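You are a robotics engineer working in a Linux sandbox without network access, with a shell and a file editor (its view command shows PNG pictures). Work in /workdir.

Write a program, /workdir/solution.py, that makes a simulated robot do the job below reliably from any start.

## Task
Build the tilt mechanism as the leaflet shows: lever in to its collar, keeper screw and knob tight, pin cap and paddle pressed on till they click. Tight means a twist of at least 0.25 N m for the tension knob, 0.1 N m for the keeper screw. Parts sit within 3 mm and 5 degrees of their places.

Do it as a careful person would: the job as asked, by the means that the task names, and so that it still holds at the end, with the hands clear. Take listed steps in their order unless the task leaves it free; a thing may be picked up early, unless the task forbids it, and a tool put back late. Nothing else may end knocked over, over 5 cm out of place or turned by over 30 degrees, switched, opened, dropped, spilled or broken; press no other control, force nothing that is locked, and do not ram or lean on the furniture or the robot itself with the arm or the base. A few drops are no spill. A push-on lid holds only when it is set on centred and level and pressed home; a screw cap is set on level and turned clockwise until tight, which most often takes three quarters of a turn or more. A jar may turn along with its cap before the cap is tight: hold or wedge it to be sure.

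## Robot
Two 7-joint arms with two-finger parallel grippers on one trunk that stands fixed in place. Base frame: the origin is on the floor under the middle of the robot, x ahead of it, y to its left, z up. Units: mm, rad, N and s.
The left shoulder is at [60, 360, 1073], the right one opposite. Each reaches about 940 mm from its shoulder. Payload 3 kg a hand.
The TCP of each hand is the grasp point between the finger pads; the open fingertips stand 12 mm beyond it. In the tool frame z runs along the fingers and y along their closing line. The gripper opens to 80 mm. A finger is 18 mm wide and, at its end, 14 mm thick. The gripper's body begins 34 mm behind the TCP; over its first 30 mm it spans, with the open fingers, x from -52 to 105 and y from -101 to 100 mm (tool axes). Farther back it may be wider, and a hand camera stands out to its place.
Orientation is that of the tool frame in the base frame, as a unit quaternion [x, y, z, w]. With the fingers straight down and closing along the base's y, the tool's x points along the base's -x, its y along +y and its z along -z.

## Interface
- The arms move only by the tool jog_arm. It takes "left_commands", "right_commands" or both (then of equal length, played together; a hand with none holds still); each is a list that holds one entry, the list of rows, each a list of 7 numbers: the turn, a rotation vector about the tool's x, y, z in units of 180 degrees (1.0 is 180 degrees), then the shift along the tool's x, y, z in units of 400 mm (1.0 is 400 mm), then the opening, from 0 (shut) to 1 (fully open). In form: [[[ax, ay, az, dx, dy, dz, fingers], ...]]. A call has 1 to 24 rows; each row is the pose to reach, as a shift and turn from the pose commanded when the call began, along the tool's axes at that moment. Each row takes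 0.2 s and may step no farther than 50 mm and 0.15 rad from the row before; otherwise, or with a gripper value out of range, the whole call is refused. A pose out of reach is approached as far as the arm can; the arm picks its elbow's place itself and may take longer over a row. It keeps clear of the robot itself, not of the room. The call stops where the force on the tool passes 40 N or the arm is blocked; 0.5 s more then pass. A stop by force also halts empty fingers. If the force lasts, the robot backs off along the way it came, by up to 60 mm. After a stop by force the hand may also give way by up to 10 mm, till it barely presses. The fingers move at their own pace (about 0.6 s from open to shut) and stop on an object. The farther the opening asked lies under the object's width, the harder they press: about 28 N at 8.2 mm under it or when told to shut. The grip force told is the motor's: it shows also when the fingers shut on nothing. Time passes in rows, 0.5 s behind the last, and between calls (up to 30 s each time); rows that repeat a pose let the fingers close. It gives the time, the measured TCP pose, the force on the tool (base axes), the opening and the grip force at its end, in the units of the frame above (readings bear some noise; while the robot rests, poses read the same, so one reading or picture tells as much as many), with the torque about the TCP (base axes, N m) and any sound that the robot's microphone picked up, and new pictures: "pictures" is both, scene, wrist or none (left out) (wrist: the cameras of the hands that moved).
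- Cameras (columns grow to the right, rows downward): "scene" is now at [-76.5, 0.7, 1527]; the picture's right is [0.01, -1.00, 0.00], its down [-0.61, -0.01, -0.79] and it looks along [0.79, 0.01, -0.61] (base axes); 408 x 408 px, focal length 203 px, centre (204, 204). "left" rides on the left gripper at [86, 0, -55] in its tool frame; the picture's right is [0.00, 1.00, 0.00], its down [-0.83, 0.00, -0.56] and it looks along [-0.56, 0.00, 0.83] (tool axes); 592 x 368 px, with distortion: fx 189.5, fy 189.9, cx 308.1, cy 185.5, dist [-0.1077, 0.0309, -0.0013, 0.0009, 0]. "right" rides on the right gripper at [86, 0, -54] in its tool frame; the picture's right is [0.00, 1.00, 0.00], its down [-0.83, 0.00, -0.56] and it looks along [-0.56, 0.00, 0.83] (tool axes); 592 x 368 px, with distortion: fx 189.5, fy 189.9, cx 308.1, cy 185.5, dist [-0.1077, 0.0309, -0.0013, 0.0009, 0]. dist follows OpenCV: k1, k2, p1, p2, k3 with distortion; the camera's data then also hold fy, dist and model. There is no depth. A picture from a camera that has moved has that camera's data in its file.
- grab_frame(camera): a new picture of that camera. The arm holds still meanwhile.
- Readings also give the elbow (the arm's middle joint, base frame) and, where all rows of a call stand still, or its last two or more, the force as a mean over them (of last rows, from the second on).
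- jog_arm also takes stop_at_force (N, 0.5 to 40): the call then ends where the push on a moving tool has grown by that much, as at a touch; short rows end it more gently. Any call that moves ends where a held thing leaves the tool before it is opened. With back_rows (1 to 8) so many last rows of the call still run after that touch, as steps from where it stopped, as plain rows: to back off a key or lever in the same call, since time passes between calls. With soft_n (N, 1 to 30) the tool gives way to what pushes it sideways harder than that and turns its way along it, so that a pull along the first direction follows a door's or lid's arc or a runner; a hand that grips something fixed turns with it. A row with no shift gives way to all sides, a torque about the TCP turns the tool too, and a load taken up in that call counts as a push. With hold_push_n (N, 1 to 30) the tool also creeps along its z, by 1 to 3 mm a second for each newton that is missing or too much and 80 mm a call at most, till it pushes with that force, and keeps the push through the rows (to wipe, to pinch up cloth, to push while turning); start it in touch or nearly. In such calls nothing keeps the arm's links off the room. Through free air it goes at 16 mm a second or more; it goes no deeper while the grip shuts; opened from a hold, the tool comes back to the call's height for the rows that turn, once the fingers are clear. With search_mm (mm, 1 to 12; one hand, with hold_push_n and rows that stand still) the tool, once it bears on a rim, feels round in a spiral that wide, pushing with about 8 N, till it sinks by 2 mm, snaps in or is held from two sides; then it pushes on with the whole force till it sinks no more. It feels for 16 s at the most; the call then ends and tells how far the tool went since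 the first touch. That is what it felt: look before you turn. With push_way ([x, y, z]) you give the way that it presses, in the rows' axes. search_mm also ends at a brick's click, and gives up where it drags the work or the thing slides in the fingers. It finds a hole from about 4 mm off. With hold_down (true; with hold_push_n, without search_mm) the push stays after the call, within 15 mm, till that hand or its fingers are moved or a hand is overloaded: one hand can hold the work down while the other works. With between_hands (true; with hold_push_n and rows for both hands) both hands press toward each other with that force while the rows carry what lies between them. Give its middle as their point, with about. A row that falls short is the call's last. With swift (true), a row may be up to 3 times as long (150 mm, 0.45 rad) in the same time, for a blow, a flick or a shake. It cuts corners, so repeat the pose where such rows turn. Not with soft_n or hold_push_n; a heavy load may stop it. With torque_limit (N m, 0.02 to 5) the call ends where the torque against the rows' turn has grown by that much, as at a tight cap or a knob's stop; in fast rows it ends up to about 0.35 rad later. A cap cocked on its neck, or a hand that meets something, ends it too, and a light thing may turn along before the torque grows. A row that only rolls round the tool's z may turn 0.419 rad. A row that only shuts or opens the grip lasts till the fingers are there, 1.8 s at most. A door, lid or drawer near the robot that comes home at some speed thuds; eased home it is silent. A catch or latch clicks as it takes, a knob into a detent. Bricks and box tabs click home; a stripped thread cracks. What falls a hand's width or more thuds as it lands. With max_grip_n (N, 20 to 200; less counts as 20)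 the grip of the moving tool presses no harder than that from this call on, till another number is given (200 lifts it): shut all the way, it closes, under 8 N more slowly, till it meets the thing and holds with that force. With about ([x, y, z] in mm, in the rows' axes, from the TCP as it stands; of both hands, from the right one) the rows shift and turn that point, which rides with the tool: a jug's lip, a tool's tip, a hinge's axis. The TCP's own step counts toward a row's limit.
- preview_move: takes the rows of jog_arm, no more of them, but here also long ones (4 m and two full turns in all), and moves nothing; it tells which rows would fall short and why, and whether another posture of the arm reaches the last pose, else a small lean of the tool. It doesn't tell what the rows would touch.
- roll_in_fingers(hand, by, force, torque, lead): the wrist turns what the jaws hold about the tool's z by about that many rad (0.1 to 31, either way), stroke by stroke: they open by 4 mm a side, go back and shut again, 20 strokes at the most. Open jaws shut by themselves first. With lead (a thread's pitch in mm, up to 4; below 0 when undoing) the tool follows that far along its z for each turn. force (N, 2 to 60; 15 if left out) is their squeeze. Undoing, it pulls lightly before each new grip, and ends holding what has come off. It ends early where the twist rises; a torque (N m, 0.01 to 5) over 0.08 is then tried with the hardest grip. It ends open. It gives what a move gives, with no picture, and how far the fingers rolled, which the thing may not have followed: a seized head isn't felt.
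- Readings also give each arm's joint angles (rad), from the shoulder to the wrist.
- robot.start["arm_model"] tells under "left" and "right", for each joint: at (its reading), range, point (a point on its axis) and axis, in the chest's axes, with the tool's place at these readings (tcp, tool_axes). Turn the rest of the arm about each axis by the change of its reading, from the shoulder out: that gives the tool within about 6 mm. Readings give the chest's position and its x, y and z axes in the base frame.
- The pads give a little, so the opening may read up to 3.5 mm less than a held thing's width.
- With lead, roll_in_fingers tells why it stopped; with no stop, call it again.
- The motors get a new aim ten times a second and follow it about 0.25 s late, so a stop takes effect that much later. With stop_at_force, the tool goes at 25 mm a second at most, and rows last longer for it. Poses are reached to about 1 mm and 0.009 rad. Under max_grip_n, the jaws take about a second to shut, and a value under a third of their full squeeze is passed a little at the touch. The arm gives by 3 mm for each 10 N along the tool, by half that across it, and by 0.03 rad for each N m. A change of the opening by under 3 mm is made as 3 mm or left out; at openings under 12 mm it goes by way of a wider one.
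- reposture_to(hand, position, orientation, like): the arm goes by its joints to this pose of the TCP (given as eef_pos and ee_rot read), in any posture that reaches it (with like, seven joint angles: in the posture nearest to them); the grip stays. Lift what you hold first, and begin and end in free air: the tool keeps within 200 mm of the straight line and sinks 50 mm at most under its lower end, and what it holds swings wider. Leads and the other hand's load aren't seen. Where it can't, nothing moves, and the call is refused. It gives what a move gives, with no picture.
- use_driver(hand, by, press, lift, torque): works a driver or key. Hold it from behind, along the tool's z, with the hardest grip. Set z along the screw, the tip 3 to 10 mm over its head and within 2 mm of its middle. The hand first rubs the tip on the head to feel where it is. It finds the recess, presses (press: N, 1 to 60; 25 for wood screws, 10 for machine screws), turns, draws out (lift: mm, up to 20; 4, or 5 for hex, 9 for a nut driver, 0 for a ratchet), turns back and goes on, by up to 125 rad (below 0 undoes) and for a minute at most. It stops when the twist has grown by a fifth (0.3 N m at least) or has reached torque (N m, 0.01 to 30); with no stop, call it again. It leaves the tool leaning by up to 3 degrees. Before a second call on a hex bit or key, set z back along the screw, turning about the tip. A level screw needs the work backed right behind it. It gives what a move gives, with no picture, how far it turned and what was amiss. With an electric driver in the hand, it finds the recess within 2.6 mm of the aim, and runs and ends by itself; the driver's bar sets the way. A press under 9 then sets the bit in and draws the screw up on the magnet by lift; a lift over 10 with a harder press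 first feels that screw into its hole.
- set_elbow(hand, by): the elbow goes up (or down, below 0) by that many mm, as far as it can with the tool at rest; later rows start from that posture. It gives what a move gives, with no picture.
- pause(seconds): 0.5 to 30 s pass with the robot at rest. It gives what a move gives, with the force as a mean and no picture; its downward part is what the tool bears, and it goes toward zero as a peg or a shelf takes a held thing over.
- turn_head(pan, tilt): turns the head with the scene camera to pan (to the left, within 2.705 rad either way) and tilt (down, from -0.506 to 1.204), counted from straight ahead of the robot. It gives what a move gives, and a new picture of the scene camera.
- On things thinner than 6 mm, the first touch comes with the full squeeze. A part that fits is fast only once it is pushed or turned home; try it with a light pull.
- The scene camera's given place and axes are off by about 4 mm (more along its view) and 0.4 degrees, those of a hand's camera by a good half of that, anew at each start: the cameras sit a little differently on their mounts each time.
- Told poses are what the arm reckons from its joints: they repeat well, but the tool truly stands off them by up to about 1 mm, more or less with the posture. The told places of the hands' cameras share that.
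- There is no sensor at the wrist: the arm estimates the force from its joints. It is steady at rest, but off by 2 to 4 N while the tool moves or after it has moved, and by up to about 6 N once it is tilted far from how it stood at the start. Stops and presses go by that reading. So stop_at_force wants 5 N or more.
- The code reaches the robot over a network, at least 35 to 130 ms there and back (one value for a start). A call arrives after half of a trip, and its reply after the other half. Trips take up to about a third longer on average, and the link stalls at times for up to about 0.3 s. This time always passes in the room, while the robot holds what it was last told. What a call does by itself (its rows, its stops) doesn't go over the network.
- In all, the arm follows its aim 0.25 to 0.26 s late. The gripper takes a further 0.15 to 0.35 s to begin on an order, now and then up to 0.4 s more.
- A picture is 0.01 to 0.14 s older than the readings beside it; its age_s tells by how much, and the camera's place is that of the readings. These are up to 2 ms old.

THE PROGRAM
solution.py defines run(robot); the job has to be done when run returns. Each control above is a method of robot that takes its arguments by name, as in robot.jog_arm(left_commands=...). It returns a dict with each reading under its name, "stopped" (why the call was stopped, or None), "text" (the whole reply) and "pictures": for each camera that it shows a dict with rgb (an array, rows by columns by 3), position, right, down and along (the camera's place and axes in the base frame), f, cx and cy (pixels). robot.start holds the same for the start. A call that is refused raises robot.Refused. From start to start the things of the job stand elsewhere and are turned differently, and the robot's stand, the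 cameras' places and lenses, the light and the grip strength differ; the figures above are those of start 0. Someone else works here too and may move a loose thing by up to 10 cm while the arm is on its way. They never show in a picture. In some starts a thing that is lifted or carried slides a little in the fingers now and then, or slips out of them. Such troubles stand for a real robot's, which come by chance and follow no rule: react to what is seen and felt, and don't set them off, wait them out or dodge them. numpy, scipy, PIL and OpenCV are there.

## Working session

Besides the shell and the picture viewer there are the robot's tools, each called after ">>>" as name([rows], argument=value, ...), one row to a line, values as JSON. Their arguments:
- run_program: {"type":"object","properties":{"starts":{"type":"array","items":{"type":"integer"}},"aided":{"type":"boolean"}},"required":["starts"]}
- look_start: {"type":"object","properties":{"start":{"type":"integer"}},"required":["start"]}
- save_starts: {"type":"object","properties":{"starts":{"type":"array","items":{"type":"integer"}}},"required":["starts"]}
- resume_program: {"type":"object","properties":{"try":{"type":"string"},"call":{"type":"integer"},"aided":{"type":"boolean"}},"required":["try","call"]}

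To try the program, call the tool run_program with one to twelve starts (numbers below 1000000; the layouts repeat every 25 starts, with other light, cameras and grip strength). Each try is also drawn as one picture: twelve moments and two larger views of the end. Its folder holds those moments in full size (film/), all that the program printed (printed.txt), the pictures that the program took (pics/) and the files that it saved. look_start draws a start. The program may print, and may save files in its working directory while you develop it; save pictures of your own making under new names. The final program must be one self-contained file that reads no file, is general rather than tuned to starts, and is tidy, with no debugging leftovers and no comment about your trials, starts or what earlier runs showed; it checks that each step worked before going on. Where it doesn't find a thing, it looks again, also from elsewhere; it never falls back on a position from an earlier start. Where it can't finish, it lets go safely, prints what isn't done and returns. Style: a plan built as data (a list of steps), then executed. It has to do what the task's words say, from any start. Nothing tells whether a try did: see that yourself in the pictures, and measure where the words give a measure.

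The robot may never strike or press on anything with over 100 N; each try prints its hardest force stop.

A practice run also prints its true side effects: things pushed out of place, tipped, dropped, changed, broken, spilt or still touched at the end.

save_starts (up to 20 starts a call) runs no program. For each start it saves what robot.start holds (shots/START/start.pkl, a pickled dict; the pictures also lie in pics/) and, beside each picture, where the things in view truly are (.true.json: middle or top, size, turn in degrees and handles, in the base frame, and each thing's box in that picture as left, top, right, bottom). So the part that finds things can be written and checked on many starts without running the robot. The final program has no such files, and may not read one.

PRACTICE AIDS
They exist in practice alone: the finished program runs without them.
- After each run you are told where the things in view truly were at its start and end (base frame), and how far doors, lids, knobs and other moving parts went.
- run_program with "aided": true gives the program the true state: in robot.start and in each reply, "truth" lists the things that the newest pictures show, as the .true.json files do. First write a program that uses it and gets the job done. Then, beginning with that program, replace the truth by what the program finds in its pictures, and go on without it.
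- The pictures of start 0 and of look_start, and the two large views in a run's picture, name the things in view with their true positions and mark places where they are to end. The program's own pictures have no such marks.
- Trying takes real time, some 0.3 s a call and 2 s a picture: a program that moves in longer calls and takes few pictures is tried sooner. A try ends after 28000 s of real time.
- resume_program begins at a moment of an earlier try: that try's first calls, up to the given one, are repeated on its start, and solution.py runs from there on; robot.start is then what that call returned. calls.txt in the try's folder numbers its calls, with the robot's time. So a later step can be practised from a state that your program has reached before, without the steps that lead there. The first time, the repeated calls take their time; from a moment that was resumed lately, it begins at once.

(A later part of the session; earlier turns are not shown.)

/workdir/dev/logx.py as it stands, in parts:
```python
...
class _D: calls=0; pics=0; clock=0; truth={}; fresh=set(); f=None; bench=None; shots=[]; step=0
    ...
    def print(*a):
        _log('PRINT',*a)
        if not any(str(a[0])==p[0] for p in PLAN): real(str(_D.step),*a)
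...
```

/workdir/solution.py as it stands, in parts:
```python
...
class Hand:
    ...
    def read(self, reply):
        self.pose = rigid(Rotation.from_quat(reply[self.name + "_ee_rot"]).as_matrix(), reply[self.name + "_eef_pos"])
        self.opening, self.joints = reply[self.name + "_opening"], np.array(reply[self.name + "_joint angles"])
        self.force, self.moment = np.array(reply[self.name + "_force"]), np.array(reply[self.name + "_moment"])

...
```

View /workdir/tmp/a.png

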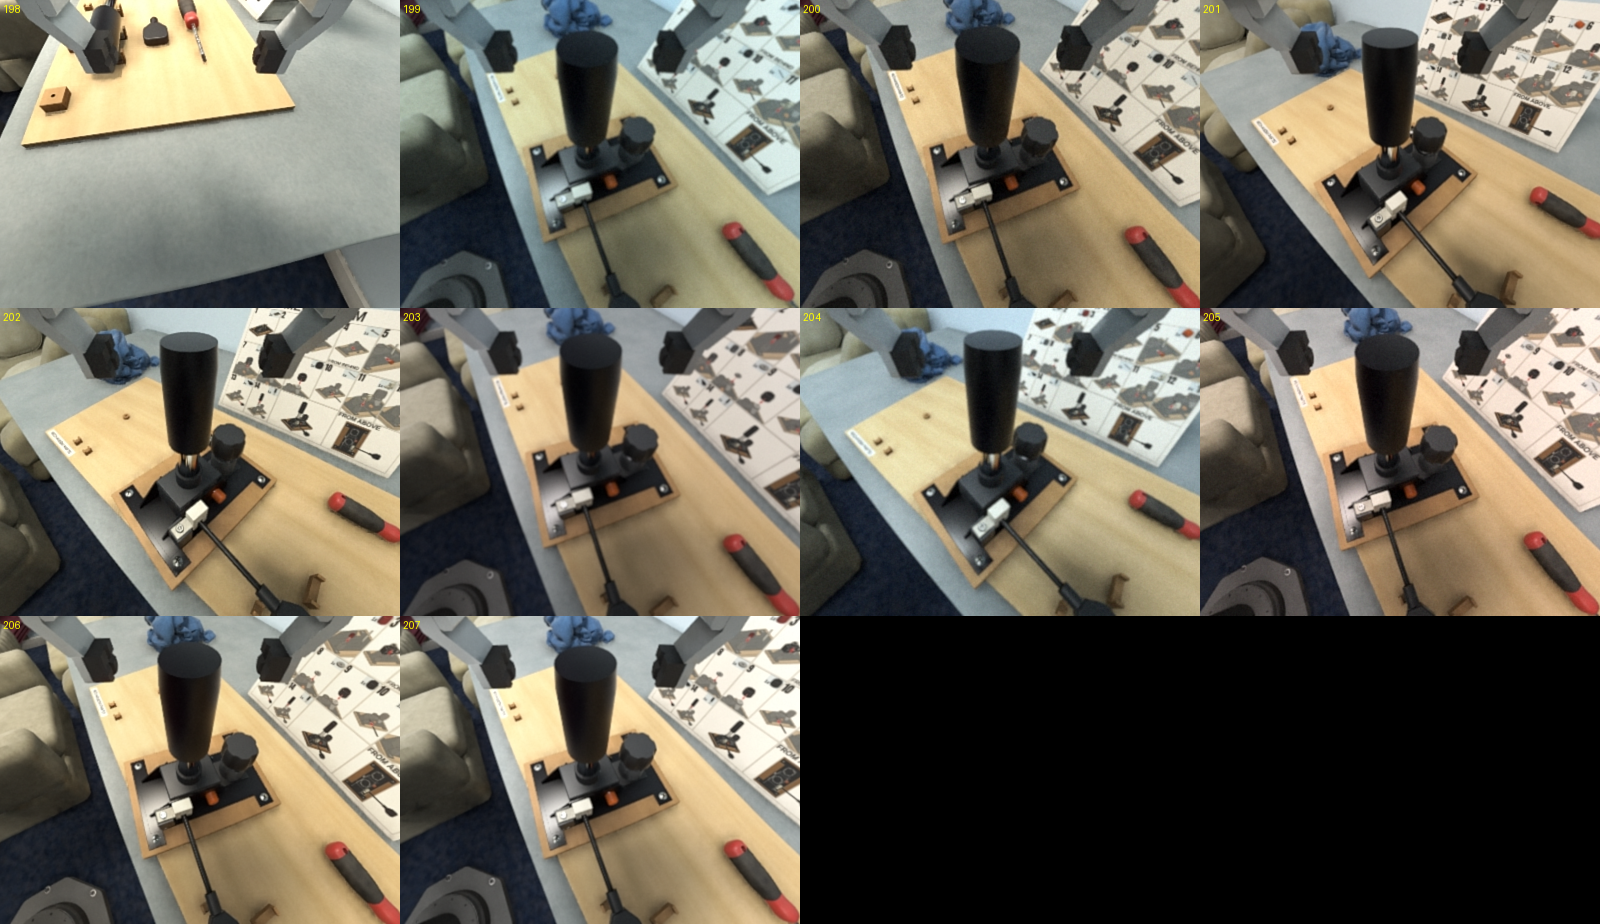

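```bash
cd /workdir && ls -la solution.py && python3 -c "import ast;ast.parse(open('solution.py').read());print('parses')" && wc -l solution.py && diff -rq src src_075 -x __pycache__ ; grep -nE "open\(|np\.load|pickle|imread|imwrite|truth" solution.py | head; grep -n "^def run" -A25 solution.py | head -60
```

```text
-rw-r--r-- 1 agent agent 134669 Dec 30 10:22 solution.py
parses
2561 solution.py
2550:def run(robot):
2551-    bench, index, failures, went_well = Bench(robot), 0, [0] * len(PLAN), True
2552-    while index < len(PLAN):
2553-        title, action, *part = PLAN[index]
2554-        print(title)
2555-        went_well = (went_well or attempt(bench, resume, action)) and attempt(bench, action, *part)
2556-        failures[index] += not went_well
2557-        if failures[index] == TRIES:
2558-            return give_up(bench, PLAN[index:])
2559-        undone = [i for i, (_, _, *part) in enumerate(PLAN[:index]) if part and part[0] not in bench.mounted]
2560-        index = min(undone + [index + went_well])
2561-    print("The tilt mechanism is built.")
```

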